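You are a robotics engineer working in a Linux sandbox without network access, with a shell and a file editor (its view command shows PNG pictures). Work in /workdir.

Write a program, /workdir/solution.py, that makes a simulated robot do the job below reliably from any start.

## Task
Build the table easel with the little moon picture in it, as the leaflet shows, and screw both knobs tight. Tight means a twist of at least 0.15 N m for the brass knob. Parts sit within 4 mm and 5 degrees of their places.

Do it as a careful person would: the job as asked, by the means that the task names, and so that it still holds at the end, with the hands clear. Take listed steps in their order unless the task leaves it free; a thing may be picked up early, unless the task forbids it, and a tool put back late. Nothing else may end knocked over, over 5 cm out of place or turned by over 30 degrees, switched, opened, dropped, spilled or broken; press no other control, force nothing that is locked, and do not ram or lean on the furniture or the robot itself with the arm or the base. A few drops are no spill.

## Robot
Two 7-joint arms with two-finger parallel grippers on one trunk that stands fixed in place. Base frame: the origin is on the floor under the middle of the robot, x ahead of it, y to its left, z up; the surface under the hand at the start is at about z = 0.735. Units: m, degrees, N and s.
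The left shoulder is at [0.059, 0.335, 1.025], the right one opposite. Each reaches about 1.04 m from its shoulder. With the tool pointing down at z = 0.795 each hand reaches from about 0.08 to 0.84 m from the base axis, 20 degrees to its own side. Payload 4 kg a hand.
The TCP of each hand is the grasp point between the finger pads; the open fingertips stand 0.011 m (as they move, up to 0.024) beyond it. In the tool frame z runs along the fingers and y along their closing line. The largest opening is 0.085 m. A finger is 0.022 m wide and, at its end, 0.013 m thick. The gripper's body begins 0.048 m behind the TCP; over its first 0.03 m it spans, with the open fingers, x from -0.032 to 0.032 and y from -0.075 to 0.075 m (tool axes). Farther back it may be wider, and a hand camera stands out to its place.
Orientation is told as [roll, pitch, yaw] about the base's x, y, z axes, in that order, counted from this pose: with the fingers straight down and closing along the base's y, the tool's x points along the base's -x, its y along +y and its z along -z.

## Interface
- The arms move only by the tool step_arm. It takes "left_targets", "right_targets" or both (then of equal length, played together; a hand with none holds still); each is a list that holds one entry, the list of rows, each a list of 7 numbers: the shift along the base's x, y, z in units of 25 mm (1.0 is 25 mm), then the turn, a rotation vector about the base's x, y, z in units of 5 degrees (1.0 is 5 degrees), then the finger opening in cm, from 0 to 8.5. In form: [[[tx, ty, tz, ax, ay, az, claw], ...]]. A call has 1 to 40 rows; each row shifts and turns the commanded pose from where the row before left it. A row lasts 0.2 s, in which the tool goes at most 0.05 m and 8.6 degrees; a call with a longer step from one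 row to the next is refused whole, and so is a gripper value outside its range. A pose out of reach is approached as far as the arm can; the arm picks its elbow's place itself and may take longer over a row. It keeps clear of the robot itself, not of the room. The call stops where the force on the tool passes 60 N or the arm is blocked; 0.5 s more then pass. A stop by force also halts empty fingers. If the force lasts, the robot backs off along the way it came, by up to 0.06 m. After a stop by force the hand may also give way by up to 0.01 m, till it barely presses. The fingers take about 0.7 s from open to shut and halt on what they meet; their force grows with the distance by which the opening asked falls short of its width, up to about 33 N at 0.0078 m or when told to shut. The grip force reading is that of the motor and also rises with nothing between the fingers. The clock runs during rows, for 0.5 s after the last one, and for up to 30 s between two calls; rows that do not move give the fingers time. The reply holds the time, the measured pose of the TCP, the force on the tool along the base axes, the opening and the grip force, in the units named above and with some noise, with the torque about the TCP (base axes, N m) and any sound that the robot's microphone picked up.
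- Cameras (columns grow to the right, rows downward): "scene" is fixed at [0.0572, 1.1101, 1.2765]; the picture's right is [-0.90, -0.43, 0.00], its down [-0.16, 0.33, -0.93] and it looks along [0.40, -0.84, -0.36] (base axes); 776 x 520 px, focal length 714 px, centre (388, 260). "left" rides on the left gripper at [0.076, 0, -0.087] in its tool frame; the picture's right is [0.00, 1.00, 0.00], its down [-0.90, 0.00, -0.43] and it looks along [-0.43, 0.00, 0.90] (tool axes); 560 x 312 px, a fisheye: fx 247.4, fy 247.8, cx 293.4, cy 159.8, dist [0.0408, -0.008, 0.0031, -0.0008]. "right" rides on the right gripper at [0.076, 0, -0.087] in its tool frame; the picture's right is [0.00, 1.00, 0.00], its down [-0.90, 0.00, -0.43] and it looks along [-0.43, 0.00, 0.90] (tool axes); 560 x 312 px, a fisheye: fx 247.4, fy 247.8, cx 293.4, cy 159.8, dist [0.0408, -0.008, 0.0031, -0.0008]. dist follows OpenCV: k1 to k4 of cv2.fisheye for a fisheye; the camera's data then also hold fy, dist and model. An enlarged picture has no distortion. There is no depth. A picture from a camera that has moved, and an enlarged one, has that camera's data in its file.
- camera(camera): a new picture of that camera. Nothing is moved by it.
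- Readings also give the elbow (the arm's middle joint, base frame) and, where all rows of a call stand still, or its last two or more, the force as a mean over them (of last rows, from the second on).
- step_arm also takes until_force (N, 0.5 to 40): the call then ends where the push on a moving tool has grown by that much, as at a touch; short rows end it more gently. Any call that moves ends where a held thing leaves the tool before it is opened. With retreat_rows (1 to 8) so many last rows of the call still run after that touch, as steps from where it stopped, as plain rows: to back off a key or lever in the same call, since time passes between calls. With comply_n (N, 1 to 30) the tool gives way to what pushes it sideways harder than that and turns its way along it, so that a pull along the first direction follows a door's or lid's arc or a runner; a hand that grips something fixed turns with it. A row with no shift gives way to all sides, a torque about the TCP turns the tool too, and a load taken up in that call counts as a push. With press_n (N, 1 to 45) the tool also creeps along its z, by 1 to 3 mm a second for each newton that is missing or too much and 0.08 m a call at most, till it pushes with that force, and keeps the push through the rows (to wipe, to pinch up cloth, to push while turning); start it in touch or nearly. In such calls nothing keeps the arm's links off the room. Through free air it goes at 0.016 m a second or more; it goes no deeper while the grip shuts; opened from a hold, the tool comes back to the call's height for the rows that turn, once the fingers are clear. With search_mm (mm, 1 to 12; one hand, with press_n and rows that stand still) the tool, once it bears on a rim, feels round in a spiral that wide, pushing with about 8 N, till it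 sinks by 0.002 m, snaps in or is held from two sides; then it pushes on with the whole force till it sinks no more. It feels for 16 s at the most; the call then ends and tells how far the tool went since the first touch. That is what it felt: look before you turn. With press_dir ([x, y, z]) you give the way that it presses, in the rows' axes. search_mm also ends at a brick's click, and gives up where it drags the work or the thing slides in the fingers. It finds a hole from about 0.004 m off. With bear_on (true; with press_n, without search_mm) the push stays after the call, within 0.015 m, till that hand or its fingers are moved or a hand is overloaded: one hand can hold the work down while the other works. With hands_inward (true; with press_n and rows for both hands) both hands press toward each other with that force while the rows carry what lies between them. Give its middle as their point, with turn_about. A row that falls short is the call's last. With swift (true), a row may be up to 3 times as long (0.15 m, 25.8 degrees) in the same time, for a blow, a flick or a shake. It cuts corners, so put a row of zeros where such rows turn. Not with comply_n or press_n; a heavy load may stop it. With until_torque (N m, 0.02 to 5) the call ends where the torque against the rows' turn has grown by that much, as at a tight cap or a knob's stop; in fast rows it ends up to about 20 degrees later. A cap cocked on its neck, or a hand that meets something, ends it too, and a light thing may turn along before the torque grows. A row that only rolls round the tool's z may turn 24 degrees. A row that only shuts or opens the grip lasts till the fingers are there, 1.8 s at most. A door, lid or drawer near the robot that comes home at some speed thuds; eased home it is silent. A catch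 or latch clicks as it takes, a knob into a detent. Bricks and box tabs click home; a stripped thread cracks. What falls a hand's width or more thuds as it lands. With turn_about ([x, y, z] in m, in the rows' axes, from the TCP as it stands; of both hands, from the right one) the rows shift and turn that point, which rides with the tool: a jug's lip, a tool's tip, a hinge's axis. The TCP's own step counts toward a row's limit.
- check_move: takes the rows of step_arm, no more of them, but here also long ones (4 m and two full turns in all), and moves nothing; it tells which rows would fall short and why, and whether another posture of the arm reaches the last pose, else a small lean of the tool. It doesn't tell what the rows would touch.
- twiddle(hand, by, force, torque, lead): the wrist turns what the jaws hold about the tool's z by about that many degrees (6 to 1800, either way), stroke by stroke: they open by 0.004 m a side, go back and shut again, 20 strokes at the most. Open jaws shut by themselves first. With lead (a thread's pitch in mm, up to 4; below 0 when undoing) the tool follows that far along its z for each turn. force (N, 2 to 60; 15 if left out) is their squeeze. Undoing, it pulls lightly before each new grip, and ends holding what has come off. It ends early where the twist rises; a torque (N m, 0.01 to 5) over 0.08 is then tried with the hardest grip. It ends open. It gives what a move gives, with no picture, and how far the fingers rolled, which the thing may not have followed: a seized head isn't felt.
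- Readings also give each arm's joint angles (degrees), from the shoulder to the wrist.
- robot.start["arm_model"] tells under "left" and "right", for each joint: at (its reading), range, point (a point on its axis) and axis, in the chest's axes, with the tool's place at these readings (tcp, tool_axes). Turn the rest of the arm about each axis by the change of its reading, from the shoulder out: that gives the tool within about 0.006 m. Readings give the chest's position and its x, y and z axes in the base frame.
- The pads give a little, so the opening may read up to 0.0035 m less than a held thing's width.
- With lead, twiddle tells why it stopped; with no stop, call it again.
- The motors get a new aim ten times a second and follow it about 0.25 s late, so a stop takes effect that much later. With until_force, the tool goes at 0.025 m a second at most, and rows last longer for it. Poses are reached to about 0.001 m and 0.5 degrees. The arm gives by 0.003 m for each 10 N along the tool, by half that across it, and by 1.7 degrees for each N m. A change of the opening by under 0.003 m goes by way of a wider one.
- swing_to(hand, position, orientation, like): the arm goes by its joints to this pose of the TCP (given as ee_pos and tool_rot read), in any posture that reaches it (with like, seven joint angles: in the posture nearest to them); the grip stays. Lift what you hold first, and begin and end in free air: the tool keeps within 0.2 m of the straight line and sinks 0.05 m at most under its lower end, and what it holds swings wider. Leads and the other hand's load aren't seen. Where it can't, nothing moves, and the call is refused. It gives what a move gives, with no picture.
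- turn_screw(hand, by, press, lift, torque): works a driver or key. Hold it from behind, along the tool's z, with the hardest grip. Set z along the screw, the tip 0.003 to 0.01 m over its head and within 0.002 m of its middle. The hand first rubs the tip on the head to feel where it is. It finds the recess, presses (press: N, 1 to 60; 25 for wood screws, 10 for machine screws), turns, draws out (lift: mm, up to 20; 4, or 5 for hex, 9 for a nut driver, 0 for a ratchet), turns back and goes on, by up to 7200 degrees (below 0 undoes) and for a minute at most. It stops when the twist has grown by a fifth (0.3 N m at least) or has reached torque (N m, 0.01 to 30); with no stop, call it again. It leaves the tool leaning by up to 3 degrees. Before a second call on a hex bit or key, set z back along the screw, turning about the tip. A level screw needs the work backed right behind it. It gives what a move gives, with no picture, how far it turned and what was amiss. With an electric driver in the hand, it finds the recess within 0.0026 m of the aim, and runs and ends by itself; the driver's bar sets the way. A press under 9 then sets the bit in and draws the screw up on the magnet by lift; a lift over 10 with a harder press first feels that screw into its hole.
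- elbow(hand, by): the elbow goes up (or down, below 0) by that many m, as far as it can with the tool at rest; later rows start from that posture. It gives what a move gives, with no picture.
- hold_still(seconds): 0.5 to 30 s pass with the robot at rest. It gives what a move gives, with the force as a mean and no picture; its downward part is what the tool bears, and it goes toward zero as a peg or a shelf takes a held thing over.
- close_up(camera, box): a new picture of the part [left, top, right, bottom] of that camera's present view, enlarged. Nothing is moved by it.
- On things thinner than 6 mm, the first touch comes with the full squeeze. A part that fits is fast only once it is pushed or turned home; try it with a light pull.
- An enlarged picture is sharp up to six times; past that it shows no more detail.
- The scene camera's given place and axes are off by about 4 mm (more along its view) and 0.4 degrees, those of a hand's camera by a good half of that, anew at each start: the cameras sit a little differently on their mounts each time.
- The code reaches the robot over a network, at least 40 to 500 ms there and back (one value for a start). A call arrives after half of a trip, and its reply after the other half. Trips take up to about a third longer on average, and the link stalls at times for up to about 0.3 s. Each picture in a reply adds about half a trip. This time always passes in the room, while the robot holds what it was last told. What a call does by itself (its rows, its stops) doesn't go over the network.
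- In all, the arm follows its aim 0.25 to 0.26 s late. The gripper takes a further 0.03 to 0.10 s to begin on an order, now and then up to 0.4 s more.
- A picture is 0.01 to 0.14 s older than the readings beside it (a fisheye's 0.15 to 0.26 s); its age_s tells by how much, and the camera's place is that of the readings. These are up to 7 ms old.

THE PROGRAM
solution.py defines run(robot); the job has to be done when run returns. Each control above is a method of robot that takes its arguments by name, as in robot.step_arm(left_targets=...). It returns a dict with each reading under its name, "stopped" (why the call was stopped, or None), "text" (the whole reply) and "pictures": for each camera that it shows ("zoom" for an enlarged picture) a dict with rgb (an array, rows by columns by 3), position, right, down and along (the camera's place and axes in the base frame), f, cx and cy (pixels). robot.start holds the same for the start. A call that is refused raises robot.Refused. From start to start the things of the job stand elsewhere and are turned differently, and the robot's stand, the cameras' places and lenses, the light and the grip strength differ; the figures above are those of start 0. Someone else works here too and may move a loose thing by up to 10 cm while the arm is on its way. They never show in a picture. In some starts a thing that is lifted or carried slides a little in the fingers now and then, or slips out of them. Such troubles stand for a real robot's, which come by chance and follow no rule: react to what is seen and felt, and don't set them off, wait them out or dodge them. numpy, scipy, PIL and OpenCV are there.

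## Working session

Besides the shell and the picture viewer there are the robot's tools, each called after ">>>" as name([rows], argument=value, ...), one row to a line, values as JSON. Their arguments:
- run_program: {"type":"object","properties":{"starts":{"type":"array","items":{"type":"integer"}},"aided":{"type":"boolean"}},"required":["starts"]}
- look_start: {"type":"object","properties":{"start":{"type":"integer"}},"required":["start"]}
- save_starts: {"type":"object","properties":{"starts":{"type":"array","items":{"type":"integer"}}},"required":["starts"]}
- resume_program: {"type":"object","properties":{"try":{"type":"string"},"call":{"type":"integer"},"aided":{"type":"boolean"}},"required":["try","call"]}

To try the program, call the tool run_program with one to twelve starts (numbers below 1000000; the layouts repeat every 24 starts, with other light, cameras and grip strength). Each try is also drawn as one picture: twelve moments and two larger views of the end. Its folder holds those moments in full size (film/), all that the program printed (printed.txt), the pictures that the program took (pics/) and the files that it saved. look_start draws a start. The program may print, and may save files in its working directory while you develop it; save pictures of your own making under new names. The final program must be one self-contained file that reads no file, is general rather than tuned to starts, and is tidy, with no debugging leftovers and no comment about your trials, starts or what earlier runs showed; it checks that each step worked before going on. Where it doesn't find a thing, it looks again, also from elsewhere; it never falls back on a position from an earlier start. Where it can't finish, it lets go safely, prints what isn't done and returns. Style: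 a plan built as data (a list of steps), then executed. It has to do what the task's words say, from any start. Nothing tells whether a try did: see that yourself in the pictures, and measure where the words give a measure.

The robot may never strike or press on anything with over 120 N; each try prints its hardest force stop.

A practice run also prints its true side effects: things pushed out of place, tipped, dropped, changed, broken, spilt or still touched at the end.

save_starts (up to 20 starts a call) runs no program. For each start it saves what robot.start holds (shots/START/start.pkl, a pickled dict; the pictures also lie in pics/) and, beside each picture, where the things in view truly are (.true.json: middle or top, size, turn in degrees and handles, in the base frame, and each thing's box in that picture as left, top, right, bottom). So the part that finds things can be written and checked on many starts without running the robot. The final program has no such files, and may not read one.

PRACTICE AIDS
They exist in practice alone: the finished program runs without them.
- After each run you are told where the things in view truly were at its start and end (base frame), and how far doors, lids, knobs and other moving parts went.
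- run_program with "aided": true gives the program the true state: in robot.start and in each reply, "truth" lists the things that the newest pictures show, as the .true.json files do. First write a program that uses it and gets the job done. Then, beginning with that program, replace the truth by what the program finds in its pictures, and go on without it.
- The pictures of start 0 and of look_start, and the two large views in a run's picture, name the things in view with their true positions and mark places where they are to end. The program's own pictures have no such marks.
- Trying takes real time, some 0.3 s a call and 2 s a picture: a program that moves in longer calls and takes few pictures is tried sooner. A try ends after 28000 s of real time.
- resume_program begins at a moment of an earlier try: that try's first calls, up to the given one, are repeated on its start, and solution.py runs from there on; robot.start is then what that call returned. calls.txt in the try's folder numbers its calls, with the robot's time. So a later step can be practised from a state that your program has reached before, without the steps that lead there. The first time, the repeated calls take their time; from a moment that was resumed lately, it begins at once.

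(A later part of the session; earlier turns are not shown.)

View /tmp/m.png

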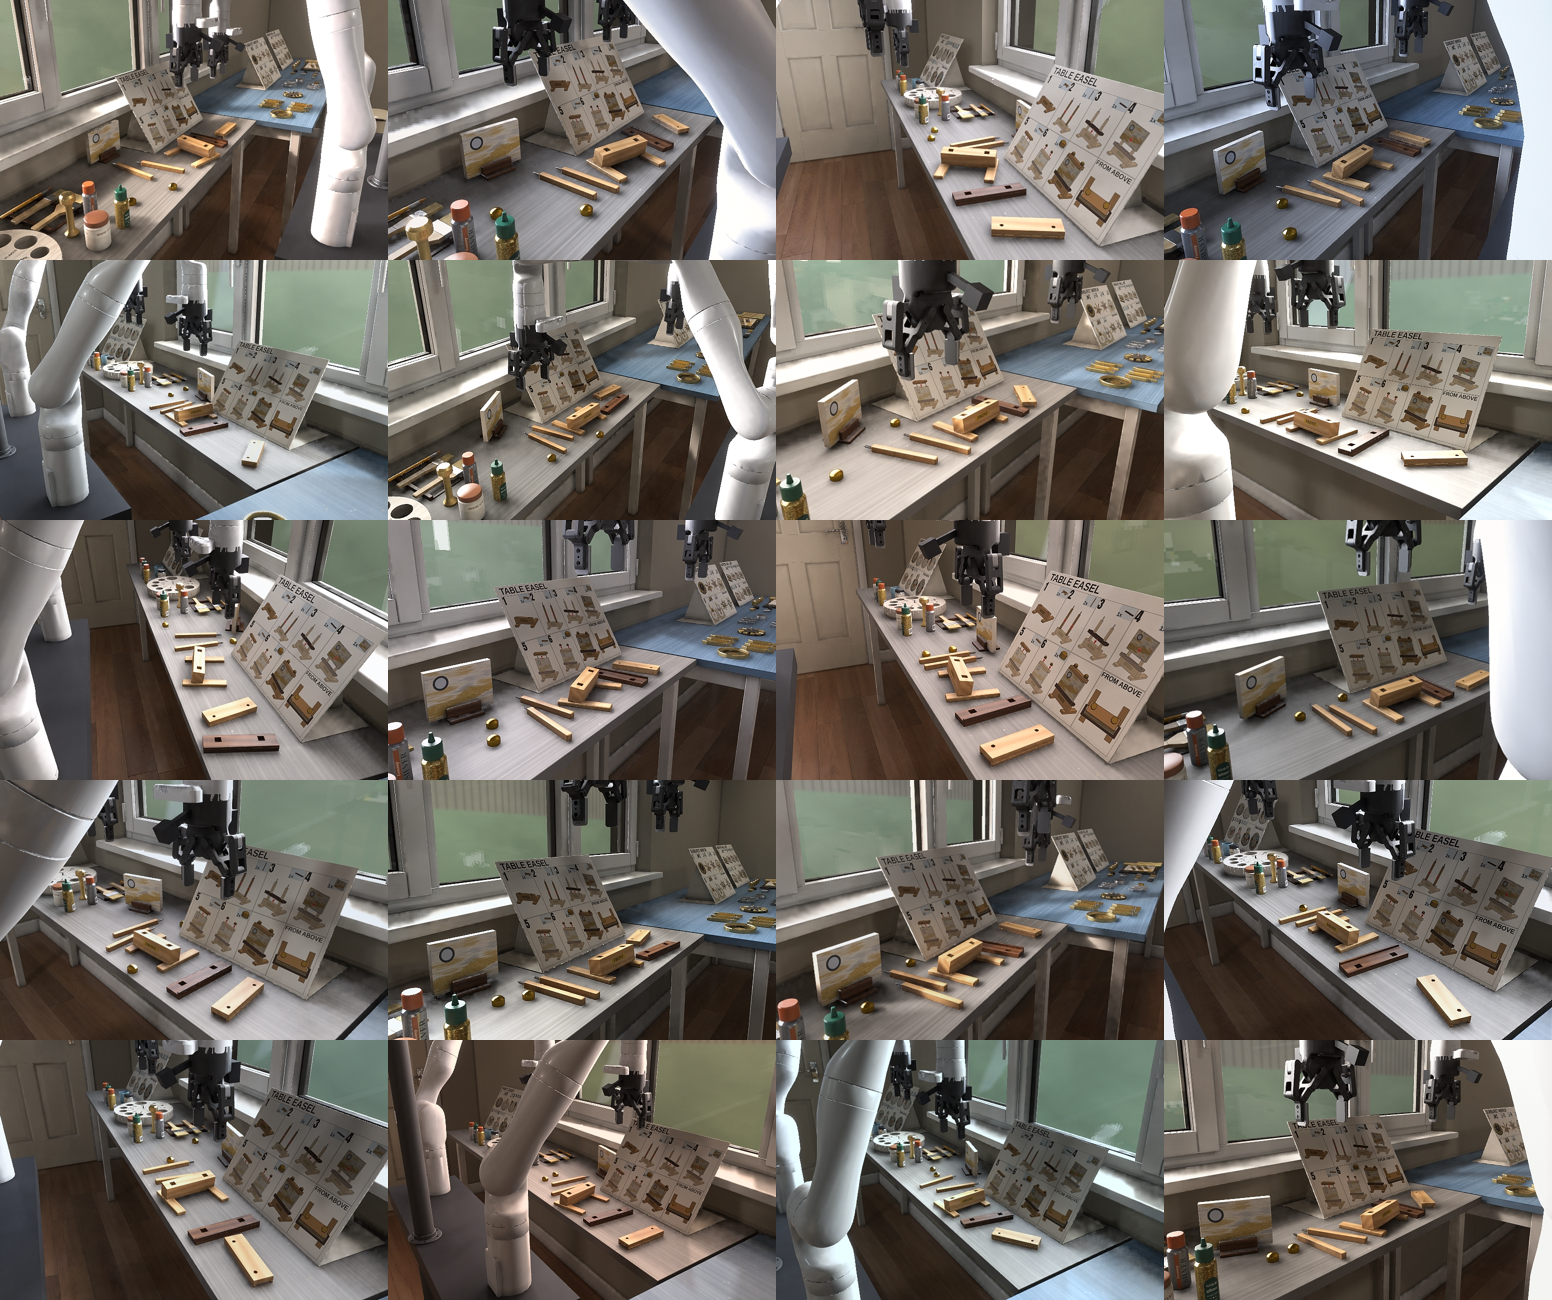

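```bash
mkdir -p /workdir/dev; cd /workdir; cat > dev/xlib.py <<'EOF'
import numpy as np, cv2, time, pickle, os
from scipy.spatial.transform import Rotation as Rot
R0 = np.diag([-1.0, 1.0, -1.0])
def rpy(r=0, p=0, y=0):
    return Rot.from_euler('xyz', [r, p, y], degrees=True).as_matrix() @ R0
class X:
    def __init__(s, robot):
        s.r = robot; s.last = robot.start; s.claw = {'left': 8.5, 'right': 8.5}; s.log=[]
    def pose(s, h):
        return np.array(s.last[h + '_ee_pos']), rpy(*s.last[h + '_tool_rot'])
    def rows(s, h, p, R, claw, v=0.04, w=8.0):
        p0, Ra = s.pose(h)
        d = np.array(p) - p0
        rv = np.degrees(Rot.from_matrix(R @ Ra.T).as_rotvec())
        n = int(max(1, np.ceil(np.linalg.norm(d) / v), np.ceil(np.linalg.norm(rv) / w)))
        return [list(map(float, [*(d / n / 0.025), *(rv / n / 5), claw]))] * n
    def go(s, h, p, R=None, claw=None, v=0.04, w=8.0, **kw):
        if R is None: R = s.pose(h)[1]
        if claw is not None: s.claw[h] = claw
        rows = s.rows(h, p, R, s.claw[h], v, w)
        while rows:
            t=time.time()
            s.last = s.r.step_arm(**{h + '_targets': [rows[:40]]}, **kw); rows = rows[40:]
        q, Q = s.pose(h)
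        print('go', h, np.round(p, 4), 'err', np.round((q - p) * 1e3, 1), np.round(np.degrees(Rot.from_matrix(Q @ R.T).as_rotvec()), 1), s.last['stopped'], 'F', s.last[h+'_ft_force'], 'w', s.last[h+'_gripper_width'], 'J', s.last[h+'_joint angles'], list(s.last.get('pictures',{})), 'rt %.1f'%(time.time()-t))
        return s.last
    def zoom(s, h, box, tag=''):
        r = s.r.close_up(camera=h, box=box)
        z = r['pictures']['zoom']; z['hand']=h; z['tag']=tag
        if h!='scene': z['tp'],z['tR']=s.pose(h)
        s.log.append(z)
        return z
    def save(s):
        pickle.dump(s.log, open('log.pkl','wb'))
    def lookat(s, h, target, dist, R):
        along = R @ np.array([-0.4306, 0, 0.9026]); off = R @ np.array([0.076, 0, -0.087])
        return s.go(h, np.array(target) - along * dist - off, R)
EOF
cat > dev/e1.py <<'EOF'
def run(robot):
    x = X(robot)
    print(os.getcwd(), os.listdir('.'), os.path.exists('/workdir/dev/xlib.py'))
    r = x.lookat('right', [0.775, -0.1, 0.868], 0.30, rpy(0, -28, 0))
    print(r['text']); print(r.keys())
    r = robot.camera(camera='right'); print(r['text'], r.keys())
    for y in (-0.0,-0.2):
        x.lookat('right', [0.80, y, 0.91], 0.26, rpy(0, -28, 0))
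        x.zoom('right', [180, 30, 405, 225])
        x.lookat('right', [0.75, y, 0.83], 0.26, rpy(0, -28, 0))
        x.zoom('right', [180, 30, 405, 225])
    x.save()
EOF
cat dev/xlib.py dev/e1.py > solution.py
```

```text
(no output)
```

>>> run_program(starts=[0], aided=true)

```text
start 0: the program ran to its end; ended at 12 s after 10 calls; force stops 0; side effects: none; picture: runs/003_start0/film.png
truly, at the start (base frame, m): easel base middle [0.554, 0.065, 0.761], turned -17.0 degrees; easel mast middle [0.609, 0.2, 0.742], turned -87.0 degrees; easel mast middle [0.676, 0.263, 0.742], turned -100.0 degrees; easel ledge middle [0.561, -0.076, 0.744], turned -7.0 degrees; easel top bar middle [0.532, -0.216, 0.744], turned -92.0 degrees; little moon picture middle [0.824, 0.211, 0.798], turned -93.0 degrees; brass knob middle [0.505, 0.297, 0.744], turned -135.0 degrees; brass knob middle [0.568, 0.418, 0.744], turned 105.0 degrees; leaflet middle [0.777, -0.1, 0.868], turned -90.0 degrees; sealed gold glitter bottle middle [0.53, 0.51, 0.793], turned -90.0 degrees; sealed silver metallic bottle middle [0.62, 0.52, 0.786], turned -90.0 degrees; sealed base coat jar middle [0.54, 0.59, 0.772], turned -90.0 degrees; caddy handle middle [0.62, 0.59, 0.791], turned 90.0 degrees
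truly, at the end (base frame, m): easel base middle [0.554, 0.065, 0.761], turned -17.0 degrees; easel mast middle [0.609, 0.2, 0.742], turned -87.0 degrees; easel mast middle [0.676, 0.263, 0.742], turned -100.0 degrees; easel ledge middle [0.561, -0.076, 0.744], turned -7.0 degrees; easel top bar middle [0.532, -0.216, 0.744], turned -92.0 degrees; little moon picture middle [0.824, 0.211, 0.798], turned -93.0 degrees; brass knob middle [0.505, 0.297, 0.744], turned -135.0 degrees; brass knob middle [0.568, 0.418, 0.744], turned 105.0 degrees; leaflet middle [0.777, -0.1, 0.868], turned -90.0 degrees; sealed gold glitter bottle middle [0.53, 0.51, 0.793], turned -90.0 degrees; sealed silver metallic bottle middle [0.62, 0.52, 0.786], turned -90.0 degrees; sealed base coat jar middle [0.54, 0.59, 0.772], turned -90.0 degrees; caddy handle middle [0.62, 0.59, 0.791], turned 90.0 degrees
truly, parts that move: left window handle turns from 0 (shut) to 90 (open) degrees: 0 at the start, 0 to 0 on the way, 0 at the end; right window handle turns from 0 (shut) to 90 (open) degrees: 0 at the start, 0 to 0 on the way, 0 at the end
/workdir/runs/003_start0 ['.link', 'solution.py', 'printed.txt', 'pics'] True
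go right [ 0.6418 -0.1     1.0053] err [-1.2 -1.7 -1. ] [0.  0.2 0. ] None F [-0.3, 0.1, 0.5] w 0.0852 J [11.9, 30.9, -25.2, 82.6, 36.2, 49.3, 129.4] [] rt 1.2
clock: 1.7
left_ee_pos: [0.4694, 0.2736, 1.0595]
left_tool_rot: [0.0, 0.0, 0.0]
left_ft_force: [1.1, 1.1, 0.3]
left_wrist_torque: [-0.02, 0.01, 0.02]
left_gripper_width: 0.0852
left_grip_force: 0.0
left_joint angles: [-7.4, 15.8, -20.2, 86.5, 5.5, 78.7, 166.8]
left_elbow: [0.1721, 0.3467, 1.4291]
right_ee_pos: [0.6406, -0.1017, 1.0043]
right_tool_rot: [0.0, -27.8, 0.0]
right_ft_force: [-0.3, 0.1, 0.5]
right_wrist_torque: [-0.02, 0.0, -0.03]
right_gripper_width: 0.0852
right_grip_force: 0.1
right_joint angles: [11.9, 30.9, -25.2, 82.6, 36.2, 49.3, 129.4]
right_elbow: [0.2692, -0.2921, 1.3837]
right joints allow a turn about the tool's z of: [360.0, -60.0]
chest position: [0.0, 0.0, 1.025]
chest axes: [[1.0, 0.0, 0.0], [0.0, 1.0, 0.0], [0.0, 0.0, 1.0]]
dict_keys(['stopped', 'text', 'clock', 'left_ee_pos', 'left_tool_rot', 'left_ft_force', 'left_wrist_torque', 'left_gripper_width', 'left_grip_force', 'left_joint angles', 'left_elbow', 'right_ee_pos', 'right_tool_rot', 'right_ft_force', 'right_wrist_torque', 'right_gripper_width', 'right_grip_force', 'right_joint angles', 'right_elbow', "right joints allow a turn about the tool's z of", 'chest position', 'chest axes', 'truth', 'pictures'])
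taken dict_keys(['stopped', 'text', 'taken', 'truth', 'pictures'])
go right [ 0.6989 -0.      1.0235] err [2.6 3.5 3.5] [-0.2 -0.1 -0.1] None F [1.2, -0.1, -0.2] w 0.0852 J [24.2, 44.9, -24.0, 52.7, 37.6, 65.6, 131.4] [] rt 1.4
go right [ 0.6489 -0.      0.9435] err [-2.2 -1.2  0.3] [ 0.3 -0.   0. ] None F [0.1, 0.4, -0.6] w 0.0852 J [25.0, 41.1, -21.1, 75.6, 41.9, 49.3, 117.7] [] rt 1.4
go right [ 0.6989 -0.2     1.0235] err [-0.7  2.8 -4.7] [-0.2 -0.2  0.1] None F [-0.5, 0.4, 0.0] w 0.0852 J [-1.8, 33.3, -29.2, 77.2, 33.3, 49.6, 143.8] [] rt 1.9
go right [ 0.6489 -0.2     0.9435] err [ 0.7 -3.1  1.2] [0.3 0.2 0. ] None F [0.3, 0.1, 0.1] w 0.0852 J [-1.0, 31.3, -25.3, 94.6, 38.4, 35.0, 134.2] [] rt 1.7
```

```bash
cd /workdir; ls runs/003_start0/pics; cat > dev/mont.py <<'EOF'
import sys
from PIL import Image
# usage: mont.py out cols scale rot files...
out,cols,scale,rot=sys.argv[1],int(sys.argv[2]),float(sys.argv[3]),int(sys.argv[4])
ims=[Image.open(f).convert('RGB').rotate(rot,expand=True) for f in sys.argv[5:]]
ims=[i.resize((int(i.width*scale),int(i.height*scale)),Image.LANCZOS) for i in ims]
w=max(i.width for i in ims);h=max(i.height for i in ims)
W=Image.new('RGB',(cols*w,((len(ims)+cols-1)//cols)*h))
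for k,i in enumerate(ims): W.paste(i,((k%cols)*w,(k//cols)*h))
W.save(out)
EOF
P=runs/003_start0/pics; ls $P/*zoom.png; python3 dev/mont.py /tmp/m.png 2 1.3 180 $(ls $P/*zoom.png | sed -n '1p;3p') $(ls $P/*zoom.png | sed -n '2p;4p')
```

```text
000_left.json
000_left.png
000_right.json
000_right.png
000_scene.json
000_scene.png
002_right.json
002_right.png
004_zoom.json
004_zoom.png
007_zoom.json
007_zoom.png
009_zoom.json
009_zoom.png
012_zoom.json
012_zoom.png
runs/003_start0/pics/004_zoom.png
runs/003_start0/pics/007_zoom.png
runs/003_start0/pics/009_zoom.png
runs/003_start0/pics/012_zoom.png
```

View /tmp/m.png

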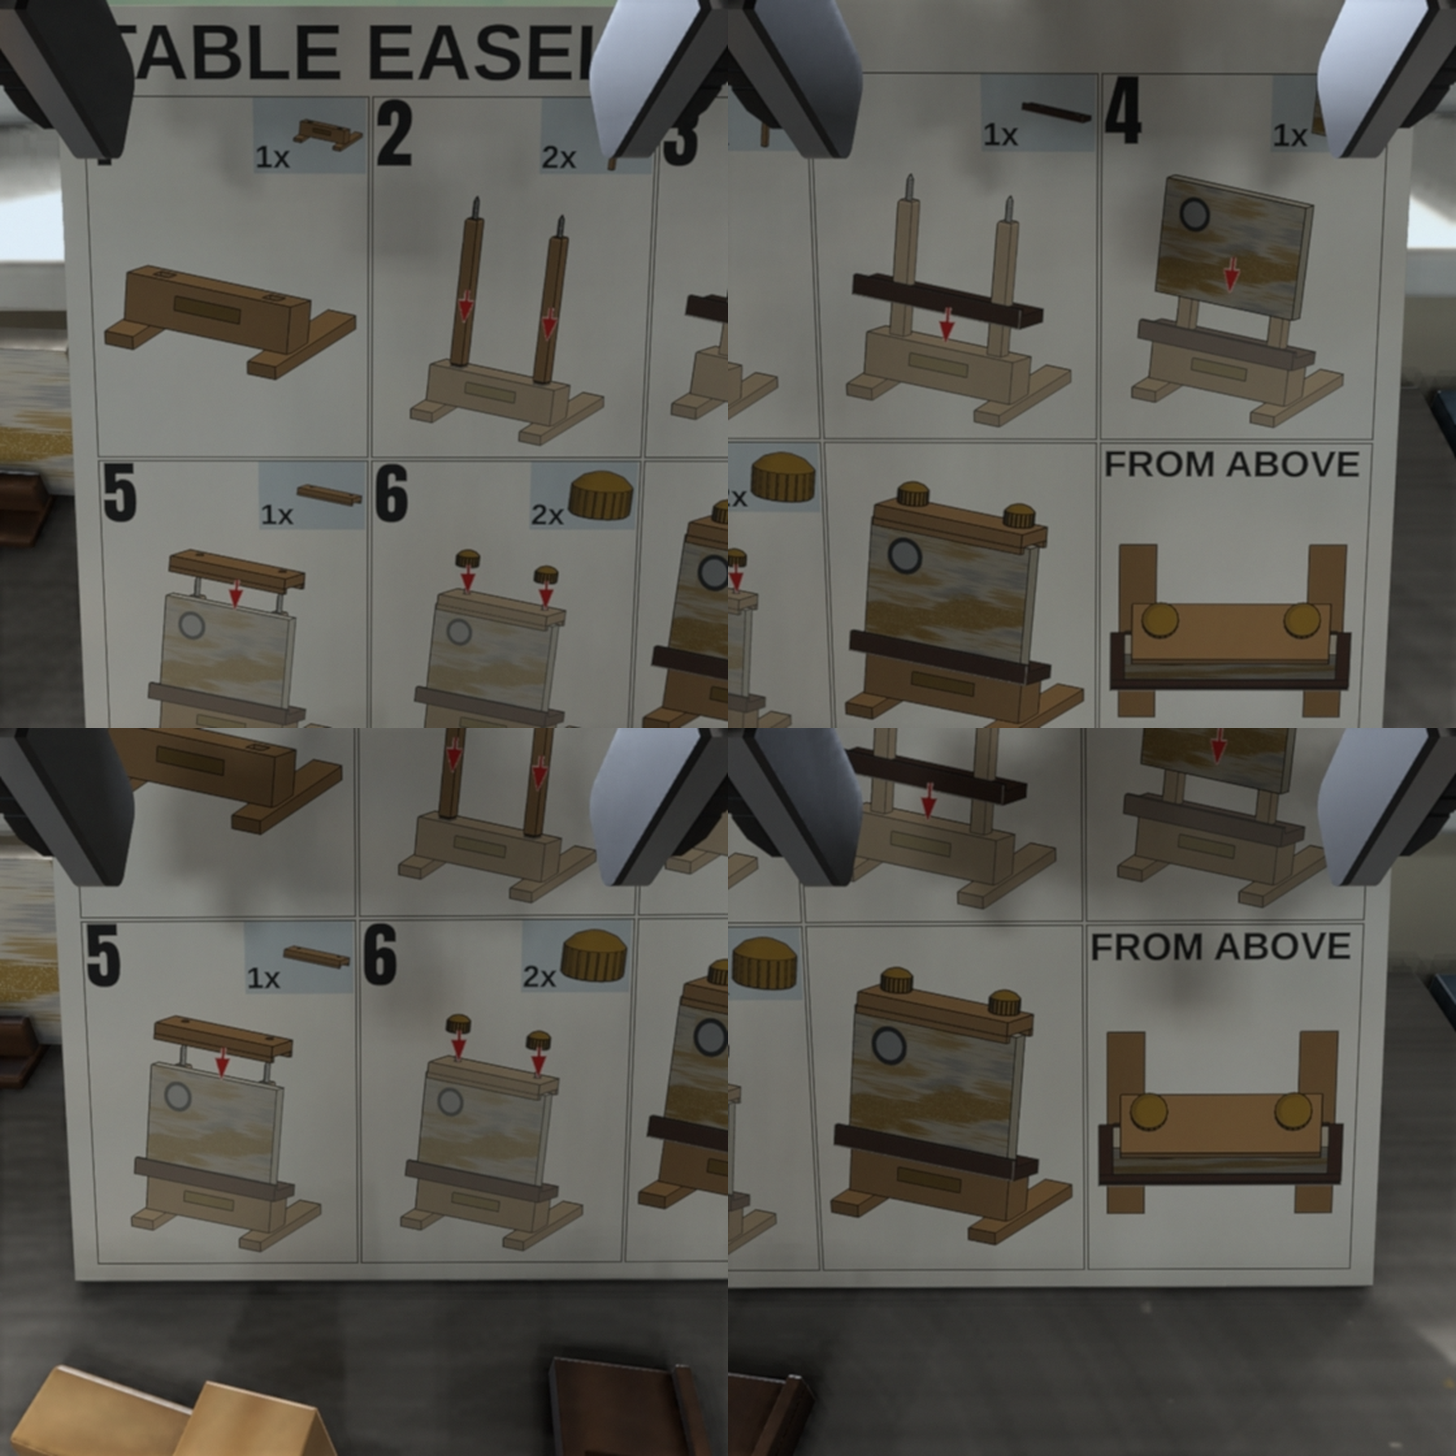

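```bash
cd /workdir; cat > dev/e2.py <<'EOF'
def run(robot):
    x = X(robot)
    h='right'
    p0,Ra=x.pose(h)
    cmd=p0.copy(); Rc=Ra.copy()
    def rel(d, rv=(0,0,0), n=1, extra=0):
        nonlocal cmd,Rc
        d=np.array(d,float); rv=np.array(rv,float)
        rows=[list(map(float,[*(d/n/0.025),*(rv/n/5),8.5]))]*n+[[0,0,0,0,0,0,8.5]]*extra
        x.last=robot.step_arm(right_targets=[rows]); cmd=cmd+d; Rc=Rot.from_rotvec(np.radians(rv)).as_matrix()@Rc
        rep('move %s %s n%d x%d'%(d,rv,n,extra))
    def rep(t):
        p,R=x.pose(h); print(t,'t',x.last['clock'],np.round((p-cmd)*1e3,1),np.round(np.degrees(Rot.from_matrix(R@Rc.T).as_rotvec()),1),x.last[h+'_ft_force'])
    def hold(s=0.5):
        x.last=robot.hold_still(seconds=s); rep('  hold')
    rel([0.0,-0.1,-0.05],n=3); hold(); hold(); hold(2)
    rel([0.0,0.1,0.0],n=3,extra=3); hold(); hold()
    rel([-0.1,0.0,0.0],n=10); hold(); hold()
    rel([0.0,0.0,0.0],[0,0,90],n=12); hold(); hold()
    rel([0.0005,0.0,0.0]); hold()
    rel([0.0005,0.0,0.0]); hold()
    rel([0.0,0.0005,0.0]); hold()
    rel([0.0,0.0,0.0005]); hold()
    rel([0.0,0.0,0.0],[0.3,0,0]); hold()
    rel([0.002,0.0,0.0]); hold()
    rel([-0.002,0.0,0.0]); hold()
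    rel([0,0,-0.02],n=10); hold()
    rel([0,0,0.02],n=10); hold()
    for rows in ([[0,0,0,0,0,18,8.5]],[[0,0,0,0,0,-36,8.5]],[[16,0,0,0,0,0,8.5]]):
        r=robot.check_move(right_targets=[rows]); print({k:v for k,v in r.items() if k not in('truth',)})
    t=time.time()
    x.last=robot.swing_to(hand='right',position=[0.5,-0.1,0.95],orientation=[0,0,180]); print(time.time()-t)
    cmd=np.array([0.5,-0.1,0.95]); Rc=rpy(0,0,180); rep('swing'); print(x.last['right_joint angles'],x.last["right joints allow a turn about the tool's z of"]); hold(); hold()
    rel([0.001,0.0,0.0]); hold()
    for w in (6,4,2,1,0,8.5):
        x.last=robot.step_arm(right_targets=[[[0,0,0,0,0,0,w]]]); print(w,x.last['clock'],x.last['right_gripper_width'],x.last['right_grip_force'])
        r=robot.camera(camera='right')
EOF
cat dev/xlib.py dev/e2.py > solution.py
```

```text
(no output)
```

>>> run_program(starts=[0])

```text
start 0: the program crashed; ended at 61 s after 35 calls; force stops 0; side effects: none; picture: runs/004_start0/film.png
truly, at the start (base frame, m): easel base middle [0.554, 0.065, 0.761], turned -17.0 degrees; easel mast middle [0.609, 0.2, 0.742], turned -87.0 degrees; easel mast middle [0.676, 0.263, 0.742], turned -100.0 degrees; easel ledge middle [0.561, -0.076, 0.744], turned -7.0 degrees; easel top bar middle [0.532, -0.216, 0.744], turned -92.0 degrees; little moon picture middle [0.824, 0.211, 0.798], turned -93.0 degrees; brass knob middle [0.505, 0.297, 0.744], turned -135.0 degrees; brass knob middle [0.568, 0.418, 0.744], turned 105.0 degrees; leaflet middle [0.777, -0.1, 0.868], turned -90.0 degrees; sealed gold glitter bottle middle [0.53, 0.51, 0.793], turned -90.0 degrees; sealed silver metallic bottle middle [0.62, 0.52, 0.786], turned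 -90.0 degrees; sealed base coat jar middle [0.54, 0.59, 0.772], turned -90.0 degrees; caddy handle middle [0.62, 0.59, 0.791], turned 90.0 degrees
truly, at the end (base frame, m): easel base middle [0.554, 0.065, 0.761], turned -17.0 degrees; easel mast middle [0.609, 0.2, 0.742], turned -87.0 degrees; easel mast middle [0.676, 0.263, 0.742], turned -100.0 degrees; easel ledge middle [0.561, -0.076, 0.744], turned -7.0 degrees; easel top bar middle [0.532, -0.216, 0.744], turned -92.0 degrees; little moon picture middle [0.824, 0.211, 0.798], turned -93.0 degrees; brass knob middle [0.505, 0.297, 0.744], turned -135.0 degrees; brass knob middle [0.568, 0.418, 0.744], turned 105.0 degrees; leaflet middle [0.777, -0.1, 0.868], turned -90.0 degrees; sealed gold glitter bottle middle [0.53, 0.51, 0.793], turned -90.0 degrees; sealed silver metallic bottle middle [0.62, 0.52, 0.786], turned -90.0 degrees; sealed base coat jar middle [0.54, 0.59, 0.772], turned -90.0 degrees; caddy handle middle [0.62, 0.59, 0.791], turned 90.0 degrees
.1, -0.3, 0.5]
move [0. 0. 0.] [0.3 0.  0. ] n1 x0 t 33.5 [-0.1 -0.7  0.1] [-0.3  0.2  0.1] [-0.2, 0.2, 0.1]
  hold t 34.8 [-0.1 -0.6  0.2] [-0.3  0.2  0.1] [0.7, 0.2, 0.3]
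move [0.002 0.    0.   ] [0. 0. 0.] n1 x0 t 35.9 [-0.   0.3 -0.4] [-0.1 -0.2  0.1] [-0.6, 0.8, -1.0]
  hold t 37.2 [ 0.2  0.  -0.3] [-0.1 -0.2  0.1] [-0.4, 0.8, -0.2]
move [-0.002  0.     0.   ] [0. 0. 0.] n1 x0 t 38.2 [ 0.7 -0.9 -0.7] [-0.1 -0.2  0.1] [-0.5, -0.3, -0.2]
  hold t 39.5 [ 0.7 -0.8 -0.6] [-0.1 -0.2  0.1] [-0.7, 0.0, 0.1]
move [ 0.    0.   -0.02] [0. 0. 0.] n10 x0 t 42.4 [-0.5  0.5  0.2] [-0.1 -0.2  0.1] [0.8, -0.3, -0.9]
  hold t 43.7 [-0.6  0.5  0.3] [-0.1 -0.2  0.1] [0.4, -0.8, -0.3]
move [0.   0.   0.02] [0. 0. 0.] n10 x0 t 46.5 [ 0.7 -0.2 -0.1] [-0.1 -0.3  0.1] [0.9, -0.9, -0.6]
  hold t 47.9 [ 0.6 -0.2 -0.4] [-0.1 -0.2  0.1] [0.2, -0.4, 0.8]
{'stopped': None, 'text': 'right hand would fall short: row 1 (row 1: joint 6, 7 at its end (1 is at the shoulder); short by 0.001 m and 88.0 degrees; another posture of the arm reaches the last pose)', 'right hand would fall short': 'row 1 (row 1: joint 6, 7 at its end (1 is at the shoulder); short by 0.001 m and 88.0 degrees; another posture of the arm reaches the last pose)', 'pictures': {}}
{'stopped': None, 'text': 'every row is in reach', 'every row is in reach': '', 'pictures': {}}
{'stopped': None, 'text': 'right hand would fall short: row 1 (row 1: joint 6, 7 at its end (1 is at the shoulder); short by 0.389 m and 0.0 degrees; no clear posture reaches the last pose from here)', 'right hand would fall short': 'row 1 (row 1: joint 6, 7 at its end (1 is at the shoulder); short by 0.389 m and 0.0 degrees; no clear posture reaches the last pose from here)', 'pictures': {}}
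8.071932077407837
swing t 60.9 [-0.1 -0.1  0. ] [-0.   0.1  0.3] [-0.4, -0.7, 0.6]
Traceback (most recent call last):
  File "solution.py", line 70, in run
    cmd=np.array([0.5,-0.1,0.95]); Rc=rpy(0,0,180); rep('swing'); print(x.last['right_joint angles'],x.last["right joints allow a turn about the tool's z of"]); hold(); hold()
                                                                                                     ~~~~~~^^^^^^^^^^^^^^^^^^^^^^^^^^^^^^^^^^^^^^^^^^^^^^^^^^^
KeyError: "right joints allow a turn about the tool's z of"
```

```bash
cd /workdir; head -26 runs/004_start0/printed.txt | cut -c1-120; python3 dev/mont.py /tmp/m.png 3 1.0 0 $(for s in 1 3 5 7 8 12 13 15 17; do echo shots/$s/pics/000_left.png; done)
```

```text
move [ 0.   -0.1  -0.05] [0. 0. 0.] n3 x0 t 1.4 [-2.9  0.4 -0.8] [0.2 0.  0.1] [-0.6, 0.0, 1.1]
  hold t 2.7 [-1.6  0.5 -0.7] [0. 0. 0.] [0.1, 0.1, -0.1]
  hold t 4.0 [-1.6  0.5 -0.6] [0. 0. 0.] [0.4, 0.3, -0.3]
  hold t 6.8 [-1.6  0.5 -0.6] [0. 0. 0.] [-0.4, 1.2, -0.5]
move [0.  0.1 0. ] [0. 0. 0.] n3 x3 t 8.9 [1.  2.4 3.1] [0. 0. 0.] [0.1, -0.4, 0.9]
  hold t 10.3 [1.  2.4 3.2] [0. 0. 0.] [-0.4, 0.5, 0.6]
  hold t 11.6 [1.  2.4 3.2] [0. 0. 0.] [0.3, 0.6, -0.7]
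move [-0.1  0.   0. ] [0. 0. 0.] n10 x0 t 14.4 [-1.3  0.9  1.3] [ 0.  -0.1  0. ] [-0.2, -0.9, 0.8]
  hold t 15.7 [-1.   0.8  0.9] [0. 0. 0.] [-0.2, -0.4, 0.1]
  hold t 17.0 [-1.   0.8  1. ] [0. 0. 0.] [-0.8, -0.2, 0.6]
move [0. 0. 0.] [ 0.  0. 90.] n12 x0 t 20.5 [ 1.  -0.5  0.9] [0.2 0.2 0.1] [0.1, -0.5, 0.2]
  hold t 21.8 [ 0.5 -0.3  0.8] [-0.   0.2  0.1] [-0.1, 0.0, -0.8]
  hold t 23.1 [ 0.5 -0.3  0.8] [-0.   0.2  0.1] [0.5, -0.3, 1.1]
move [0.0005 0.     0.    ] [0. 0. 0.] n1 x0 t 24.1 [0.6 0.2 0.8] [-0.1  0.2  0.1] [0.6, -0.3, -1.3]
  hold t 25.4 [0.4 0.  0.9] [-0.   0.2  0.1] [0.5, -0.1, -0.3]
move [0.0005 0.     0.    ] [0. 0. 0.] n1 x0 t 26.5 [ 1.1 -0.5  0.4] [-0.   0.3  0.1] [0.9, 0.9, -0.5]
  hold t 27.8 [ 1.2 -0.6  0.5] [-0.   0.2  0.1] [0.2, -0.2, 0.7]
move [0.     0.0005 0.    ] [0. 0. 0.] n1 x0 t 28.8 [0.6 0.  0.7] [-0.1  0.2  0.1] [-0.7, 0.0, -0.5]
  hold t 30.1 [ 0.6 -0.1  0.8] [-0.   0.2  0.1] [0.0, -0.3, 0.4]
move [0.     0.     0.0005] [0. 0. 0.] n1 x0 t 31.1 [ 0.6 -0.1  0.3] [-0.   0.2  0.1] [0.0, 0.7, 0.6]
  hold t 32.5 [ 0.6 -0.1  0.3] [-0.   0.2  0.1] [0.1, -0.3, 0.5]
move [0. 0. 0.] [0.3 0.  0. ] n1 x0 t 33.5 [-0.1 -0.7  0.1] [-0.3  0.2  0.1] [-0.2, 0.2, 0.1]
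  hold t 34.8 [-0.1 -0.6  0.2] [-0.3  0.2  0.1] [0.7, 0.2, 0.3]
move [0.002 0.    0.   ] [0. 0. 0.] n1 x0 t 35.9 [-0.   0.3 -0.4] [-0.1 -0.2  0.1] [-0.6, 0.8, -1.0]
  hold t 37.2 [ 0.2  0.  -0.3] [-0.1 -0.2  0.1] [-0.4, 0.8, -0.2]
move [-0.002  0.     0.   ] [0. 0. 0.] n1 x0 t 38.2 [ 0.7 -0.9 -0.7] [-0.1 -0.2  0.1] [-0.5, -0.3, -0.2]
```

View /tmp/m.png

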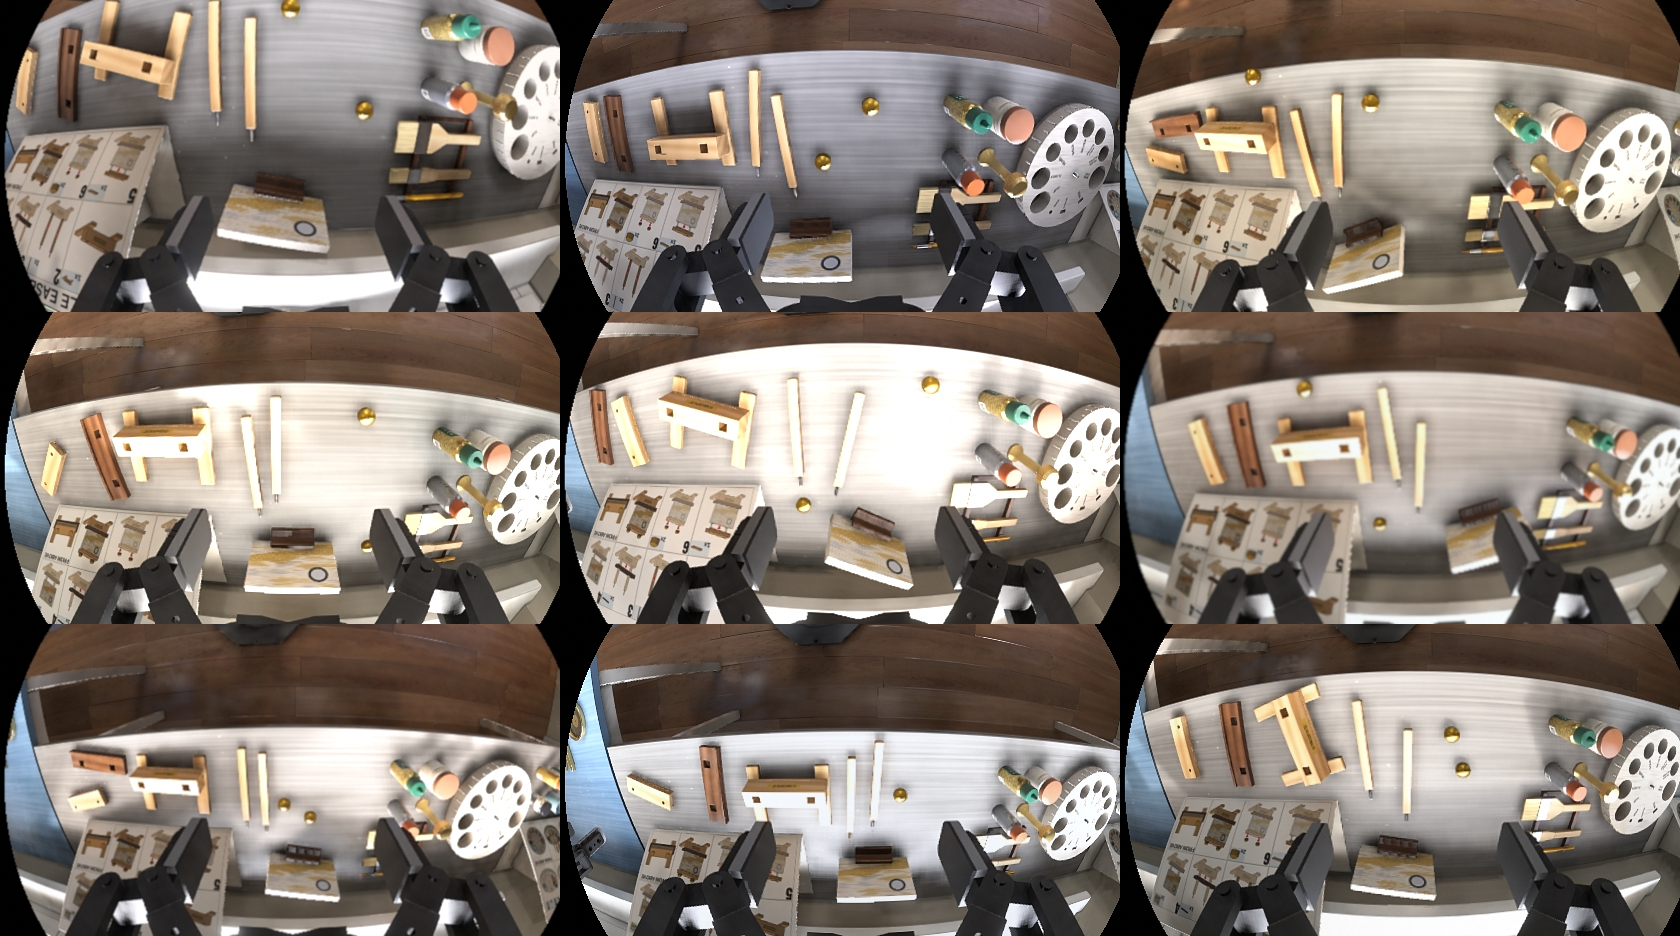

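```bash
cd /workdir; cat > dev/e3.py <<'EOF'
def run(robot):
    x = X(robot)
    def view(h,t,d,r,half,tag):
        # look with the ray 14 deg above the camera axis
        R=rpy(*r); a=np.radians(25.5-14)
        ray=R@np.array([-np.sin(a),0,np.cos(a)]); off=R@np.array([0.076,0,-0.087])
        x.go(h,np.array(t)-ray*d-off,R,v=0.045,w=8.5)
        x.last=robot.hold_still(seconds=0.5)
        w=np.arctan(half/d)*247.4
        x.zoom(h,[293.4-w,99-w,293.4+w,99+w],tag)
    x.go('left',[0.45,0.45,1.05])
    B=[0.554,0.065,0.76]; L=[0.561,-0.076,0.745]; T=[0.532,-0.216,0.745]
    view('right',T,0.2,(0,10,0),0.085,'bar')
    view('right',T,0.2,(0,-35,0),0.085,'bar')
    view('right',L,0.2,(0,10,0),0.10,'ledge')
    view('right',L,0.2,(0,-45,0),0.07,'ledge')
    view('right',B,0.22,(0,-50,-17),0.10,'base')
    view('right',B,0.22,(0,10,0),0.11,'base')
    view('right',B,0.22,(0,-30,60),0.11,'base')
    view('right',L,0.2,(0,-30,60),0.10,'ledge')
    view('right',T,0.2,(0,-55,70),0.06,'bar')
    view('right',T,0.2,(0,10,0),0.085,'bar')
    view('right',T,0.2,(0,10,-90),0.085,'bar')
    view('right',L,0.2,(0,10,-90),0.10,'ledge')
    view('right',B,0.22,(0,10,-90),0.11,'base')
    view('right',B,0.22,(0,10,-180),0.11,'base')
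    view('right',B,0.22,(0,30,-180),0.11,'base')
    view('right',L,0.2,(0,20,-180),0.10,'ledge')
    view('right',T,0.2,(0,20,-180),0.085,'bar')
    x.go('right',[0.45,-0.35,1.05])
    M=[0.609,0.2,0.742]; K=[0.505,0.297,0.744]; P=[0.824,0.211,0.79]
    view('left',M,0.2,(0,10,0),0.11,'mast')
    view('left',[0.69,0.205,0.742],0.17,(0,5,0),0.025,'stud')
    view('left',M,0.2,(0,-30,-50),0.11,'mast')
    view('left',B,0.22,(0,-30,-50),0.11,'base')
    view('left',K,0.17,(0,-50,0),0.025,'knob')
    view('left',K,0.17,(0,10,0),0.025,'knob')
    view('left',P,0.25,(0,-50,0),0.11,'pic')
    view('left',P,0.25,(0,-15,0),0.11,'pic')
    view('left',P,0.25,(0,-45,-45),0.11,'pic')
    view('left',[0.82,0.211,0.75],0.25,(0,-40,-70),0.06,'pic')
    view('left',M,0.2,(0,10,0),0.11,'mast')
    view('left',M,0.2,(0,10,90),0.11,'mast')
    view('left',B,0.22,(0,10,90),0.11,'base')
    view('left',B,0.22,(0,10,180),0.11,'base')
    view('left',M,0.2,(0,20,180),0.11,'mast')
    x.save()
EOF
cat dev/xlib.py dev/e3.py > solution.py
```

```text
(no output)
```

>>> run_program(starts=[0], aided=true)

```text
start 0: the program crashed; ended at 5 s after 4 calls; force stops 0; side effects: none; picture: runs/005_start0/film.png
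truly, at the start (base frame, m): easel base middle [0.554, 0.065, 0.761], turned -17.0 degrees; easel mast middle [0.609, 0.2, 0.742], turned -87.0 degrees; easel mast middle [0.676, 0.263, 0.742], turned -100.0 degrees; easel ledge middle [0.561, -0.076, 0.744], turned -7.0 degrees; easel top bar middle [0.532, -0.216, 0.744], turned -92.0 degrees; little moon picture middle [0.824, 0.211, 0.798], turned -93.0 degrees; brass knob middle [0.505, 0.297, 0.744], turned -135.0 degrees; brass knob middle [0.568, 0.418, 0.744], turned 105.0 degrees; leaflet middle [0.777, -0.1, 0.868], turned -90.0 degrees; sealed gold glitter bottle middle [0.53, 0.51, 0.793], turned -90.0 degrees; sealed silver metallic bottle middle [0.62, 0.52, 0.786], turned -90.0 degrees; sealed base coat jar middle [0.54, 0.59, 0.772], turned -90.0 degrees; caddy handle middle [0.62, 0.59, 0.791], turned 90.0 degrees
truly, at the end (base frame, m): easel base middle [0.554, 0.065, 0.761], turned -17.0 degrees; easel mast middle [0.609, 0.2, 0.742], turned -87.0 degrees; easel mast middle [0.676, 0.263, 0.742], turned -100.0 degrees; easel ledge middle [0.561, -0.076, 0.744], turned -7.0 degrees; easel top bar middle [0.532, -0.216, 0.744], turned -92.0 degrees; little moon picture middle [0.824, 0.211, 0.798], turned -93.0 degrees; brass knob middle [0.505, 0.297, 0.744], turned -135.0 degrees; brass knob middle [0.568, 0.418, 0.744], turned 105.0 degrees; leaflet middle [0.777, -0.1, 0.868], turned -90.0 degrees; sealed gold glitter bottle middle [0.53, 0.51, 0.793], turned -90.0 degrees; sealed base coat jar middle [0.54, 0.59, 0.772], turned -90.0 degrees; sealed silver metallic bottle middle [0.62, 0.52, 0.786], turned -90.0 degrees; caddy handle middle [0.62, 0.59, 0.791], turned 90.0 degrees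; wide chip brush middle [0.697, 0.551, 0.751], turned 0.0 degrees; round mirror bezel middle [0.37, -0.535, 0.742], turned 90.0 degrees; brush rest middle [0.745, 0.561, 0.743], turned -90.0 degrees
go left [0.45 0.45 1.05] err [ 0.4  1.8 -2.9] [-0.2 -0.1 -0.1] None F [-0.2, -1.0, -0.7] w 0.0852 J [-59.3, 25.1, -62.1, 88.4, 22.2, 79.9, 175.6] [] rt 1.2
go right [ 0.5865 -0.216   0.8461] err [-1. -1.  2.] [ 0.1 -0.1  0.2] None F [0.5, 0.0, -0.1] w 0.0852 J [-3.5, 52.2, -30.0, 69.8, 21.0, 73.3, 154.1] [] rt 1.3
Traceback (most recent call last):
  File "solution.py", line 50, in run
    view('right',T,0.2,(0,10,0),0.085,'bar')
    ~~~~^^^^^^^^^^^^^^^^^^^^^^^^^^^^^^^^^^^^
  File "solution.py", line 47, in view
    x.zoom(h,[293.4-w,99-w,293.4+w,99+w],tag)
    ~~~~~~^^^^^^^^^^^^^^^^^^^^^^^^^^^^^^^^^^^
  File "solution.py", line 28, in zoom
    r = s.r.close_up(camera=h, box=box)
Refused: -0.4227981767689357 is not a number from 0 to 312
```

```bash
cd /workdir; sed -i 's/x.zoom(h,\[293.4-w,99-w,293.4+w,99+w\],tag)/x.zoom(h,[293.4-w,max(0,99-w),293.4+w,min(198,99+w)],tag)/' dev/e3.py; cat dev/xlib.py dev/e3.py > solution.py
```

```text
(no output)
```

>>> run_program(starts=[0])

```text
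start 0: the program ran to its end; ended at 142 s after 98 calls; force stops 0; side effects: none; picture: runs/006_start0/film.png
truly, at the start (base frame, m): easel base middle [0.554, 0.065, 0.761], turned -17.0 degrees; easel mast middle [0.609, 0.2, 0.742], turned -87.0 degrees; easel mast middle [0.676, 0.263, 0.742], turned -100.0 degrees; easel ledge middle [0.561, -0.076, 0.744], turned -7.0 degrees; easel top bar middle [0.532, -0.216, 0.744], turned -92.0 degrees; little moon picture middle [0.824, 0.211, 0.798], turned -93.0 degrees; brass knob middle [0.505, 0.297, 0.744], turned -135.0 degrees; brass knob middle [0.568, 0.418, 0.744], turned 105.0 degrees; leaflet middle [0.777, -0.1, 0.868], turned -90.0 degrees; sealed gold glitter bottle middle [0.53, 0.51, 0.793], turned -90.0 degrees; sealed silver metallic bottle middle [0.62, 0.52, 0.786], turned -90.0 degrees; sealed base coat jar middle [0.54, 0.59, 0.772], turned -90.0 degrees; caddy handle middle [0.62, 0.59, 0.791], turned 90.0 degrees
truly, at the end (base frame, m): easel base middle [0.554, 0.065, 0.761], turned -17.0 degrees; easel mast middle [0.609, 0.2, 0.742], turned -87.0 degrees; easel mast middle [0.676, 0.263, 0.742], turned -100.0 degrees; easel ledge middle [0.561, -0.076, 0.744], turned -7.0 degrees; easel top bar middle [0.532, -0.216, 0.744], turned -92.0 degrees; little moon picture middle [0.824, 0.211, 0.798], turned -93.0 degrees; brass knob middle [0.505, 0.297, 0.744], turned -135.0 degrees; brass knob middle [0.568, 0.418, 0.744], turned 105.0 degrees; picture holder middle [0.824, 0.211, 0.75], turned -93.0 degrees; sealed gold glitter bottle middle [0.53, 0.51, 0.793], turned -90.0 degrees; sealed silver metallic bottle middle [0.62, 0.52, 0.786], turned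 -90.0 degrees; round mirror bezel middle [0.37, -0.535, 0.742], turned 90.0 degrees; wide chip brush middle [0.697, 0.551, 0.751], turned 0.0 degrees; leaflet middle [0.777, -0.1, 0.868], turned -90.0 degrees; sealed base coat jar middle [0.54, 0.59, 0.772], turned -90.0 degrees; caddy handle middle [0.62, 0.59, 0.791], turned 90.0 degrees
truly, parts that move: left window handle turns from 0 (shut) to 90 (open) degrees: 0 at the start, 0 to 0 on the way, 0 at the end
 0.1] None F [1.1, 0.4, -0.5] w 0.0852 J [-78.4, 27.7, -102.2, 109.3, 39.1, 61.7, -35.2] [] rt 1.8
go left [0.6635 0.2    0.8431] err [ 0.2 -0.9  3.6] [0.1 0.1 0.2] None F [-0.4, 0.0, -0.2] w 0.0852 J [-1.6, 66.8, -45.2, 42.9, 36.7, 90.3, 152.5] [] rt 2.1
go left [0.7389 0.205  0.8176] err [-1.7 -0.4  1.9] [ 0.   0.1 -0.3] None F [1.0, 0.0, 0.5] w 0.0852 J [4.5, 76.2, -42.4, 19.7, 39.3, 93.9, 162.6] [] rt 1.4
go left [0.5941 0.2178 0.8544] err [ 1.2  1.5 -0.2] [-0.2 -0.1  0.2] None F [-0.3, -0.1, -0.3] w 0.0852 J [-41.2, 60.0, -71.7, 105.5, 66.8, 36.7, 173.9] [] rt 2.4
go left [0.5306 0.0929 0.8874] err [-2.4 -1.1 -1.9] [ 0.  -0.2 -0.1] None F [0.0, -0.5, 0.0] w 0.0852 J [-24.1, 47.2, -67.1, 112.9, 71.3, 30.8, 147.7] [] rt 1.1
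go left [0.4711 0.297  0.8274] err [ 21.2 -68.5  21. ] [  2.5   6.3 -16.3] None F [-0.1, 1.1, 0.4] w 0.0852 J [-32.3, 55.3, -68.4, 144.8, 135.4, 61.6, 63.3] [] rt 2.2
go left [0.5603 0.297  0.8151] err [ 0.8  1.4 -0.7] [ 0.1 -0.2 -0.2] None F [-0.4, 0.3, 0.3] w 0.0852 J [-25.9, 64.1, -63.5, 79.7, 51.5, 78.9, 139.5] [] rt 2.8
go left [0.7198 0.211  0.9116] err [-2.9  0.2 -1.9] [-0.1  0.1  0.2] None F [0.3, -0.4, 0.9] w 0.0852 J [-17.5, 50.4, -54.0, 105.8, 118.6, 47.2, 72.1] [] rt 1.8
go left [0.8084 0.211  0.9494] err [-1.  -1.2  1.1] [-0.3  0.3 -0.3] None F [0.2, -0.2, -1.8] w 0.0852 J [0.3, 67.7, -64.3, 25.1, 63.3, 86.4, 157.3] [] rt 2.0
go left [0.7581 0.2769 0.9202] err [ 11.5 -14.2   6.5] [2.  5.  7.8] None F [-0.8, -0.2, -0.4] w 0.0852 J [-37.0, 81.2, -99.7, 76.3, 84.7, 61.4, 175.5] [] rt 2.0
go left [0.7921 0.2876 0.8878] err [-22.6 -25.   38.6] [-1.   1.6 32.5] None F [-0.1, -0.6, 0.0] w 0.0852 J [-35.4, 86.5, -108.6, 76.1, 92.0, 69.0, 175.7] [] rt 0.9
go left [0.6635 0.2    0.8431] err [ 0.6  0.1 -0.4] [0.  0.2 0. ] None F [-0.2, -0.1, -0.1] w 0.0852 J [-6.2, 80.8, -91.6, 42.5, 78.6, 105.9, 142.0] [] rt 1.6
go left [0.609  0.2545 0.8431] err [-0.1 -0.7 -0.3] [ 0.2  0.3 -0.1] None F [0.3, 0.0, -0.4] w 0.0852 J [-30.2, 75.4, -88.0, 79.0, 68.6, 83.7, 41.6] [] rt 2.3
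go left [0.554 0.119 0.881] err [-1.3 -0.1  1.7] [-0.1  0.1  0.2] None F [-0.4, 0.7, -0.3] w 0.0852 J [-18.0, 69.5, -88.5, 84.4, 65.3, 81.4, 23.8] [] rt 1.1
go left [0.5   0.065 0.881] err [ 2.5 -1.  -1.4] [0.3 0.  0.2] None F [-0.6, 0.1, -0.7] w 0.0852 J [-2.6, 52.8, -69.0, 94.5, 62.6, 69.2, -81.8] [] rt 1.8
go left [0.5378 0.2    0.8321] err [-1.1  2.3  2.3] [-0.4  0.3  0.1] None F [0.4, 0.3, 0.0] w 0.0852 J [-21.8, 51.0, -65.1, 113.4, 81.3, 52.7, -86.7] [] rt 1.1
```

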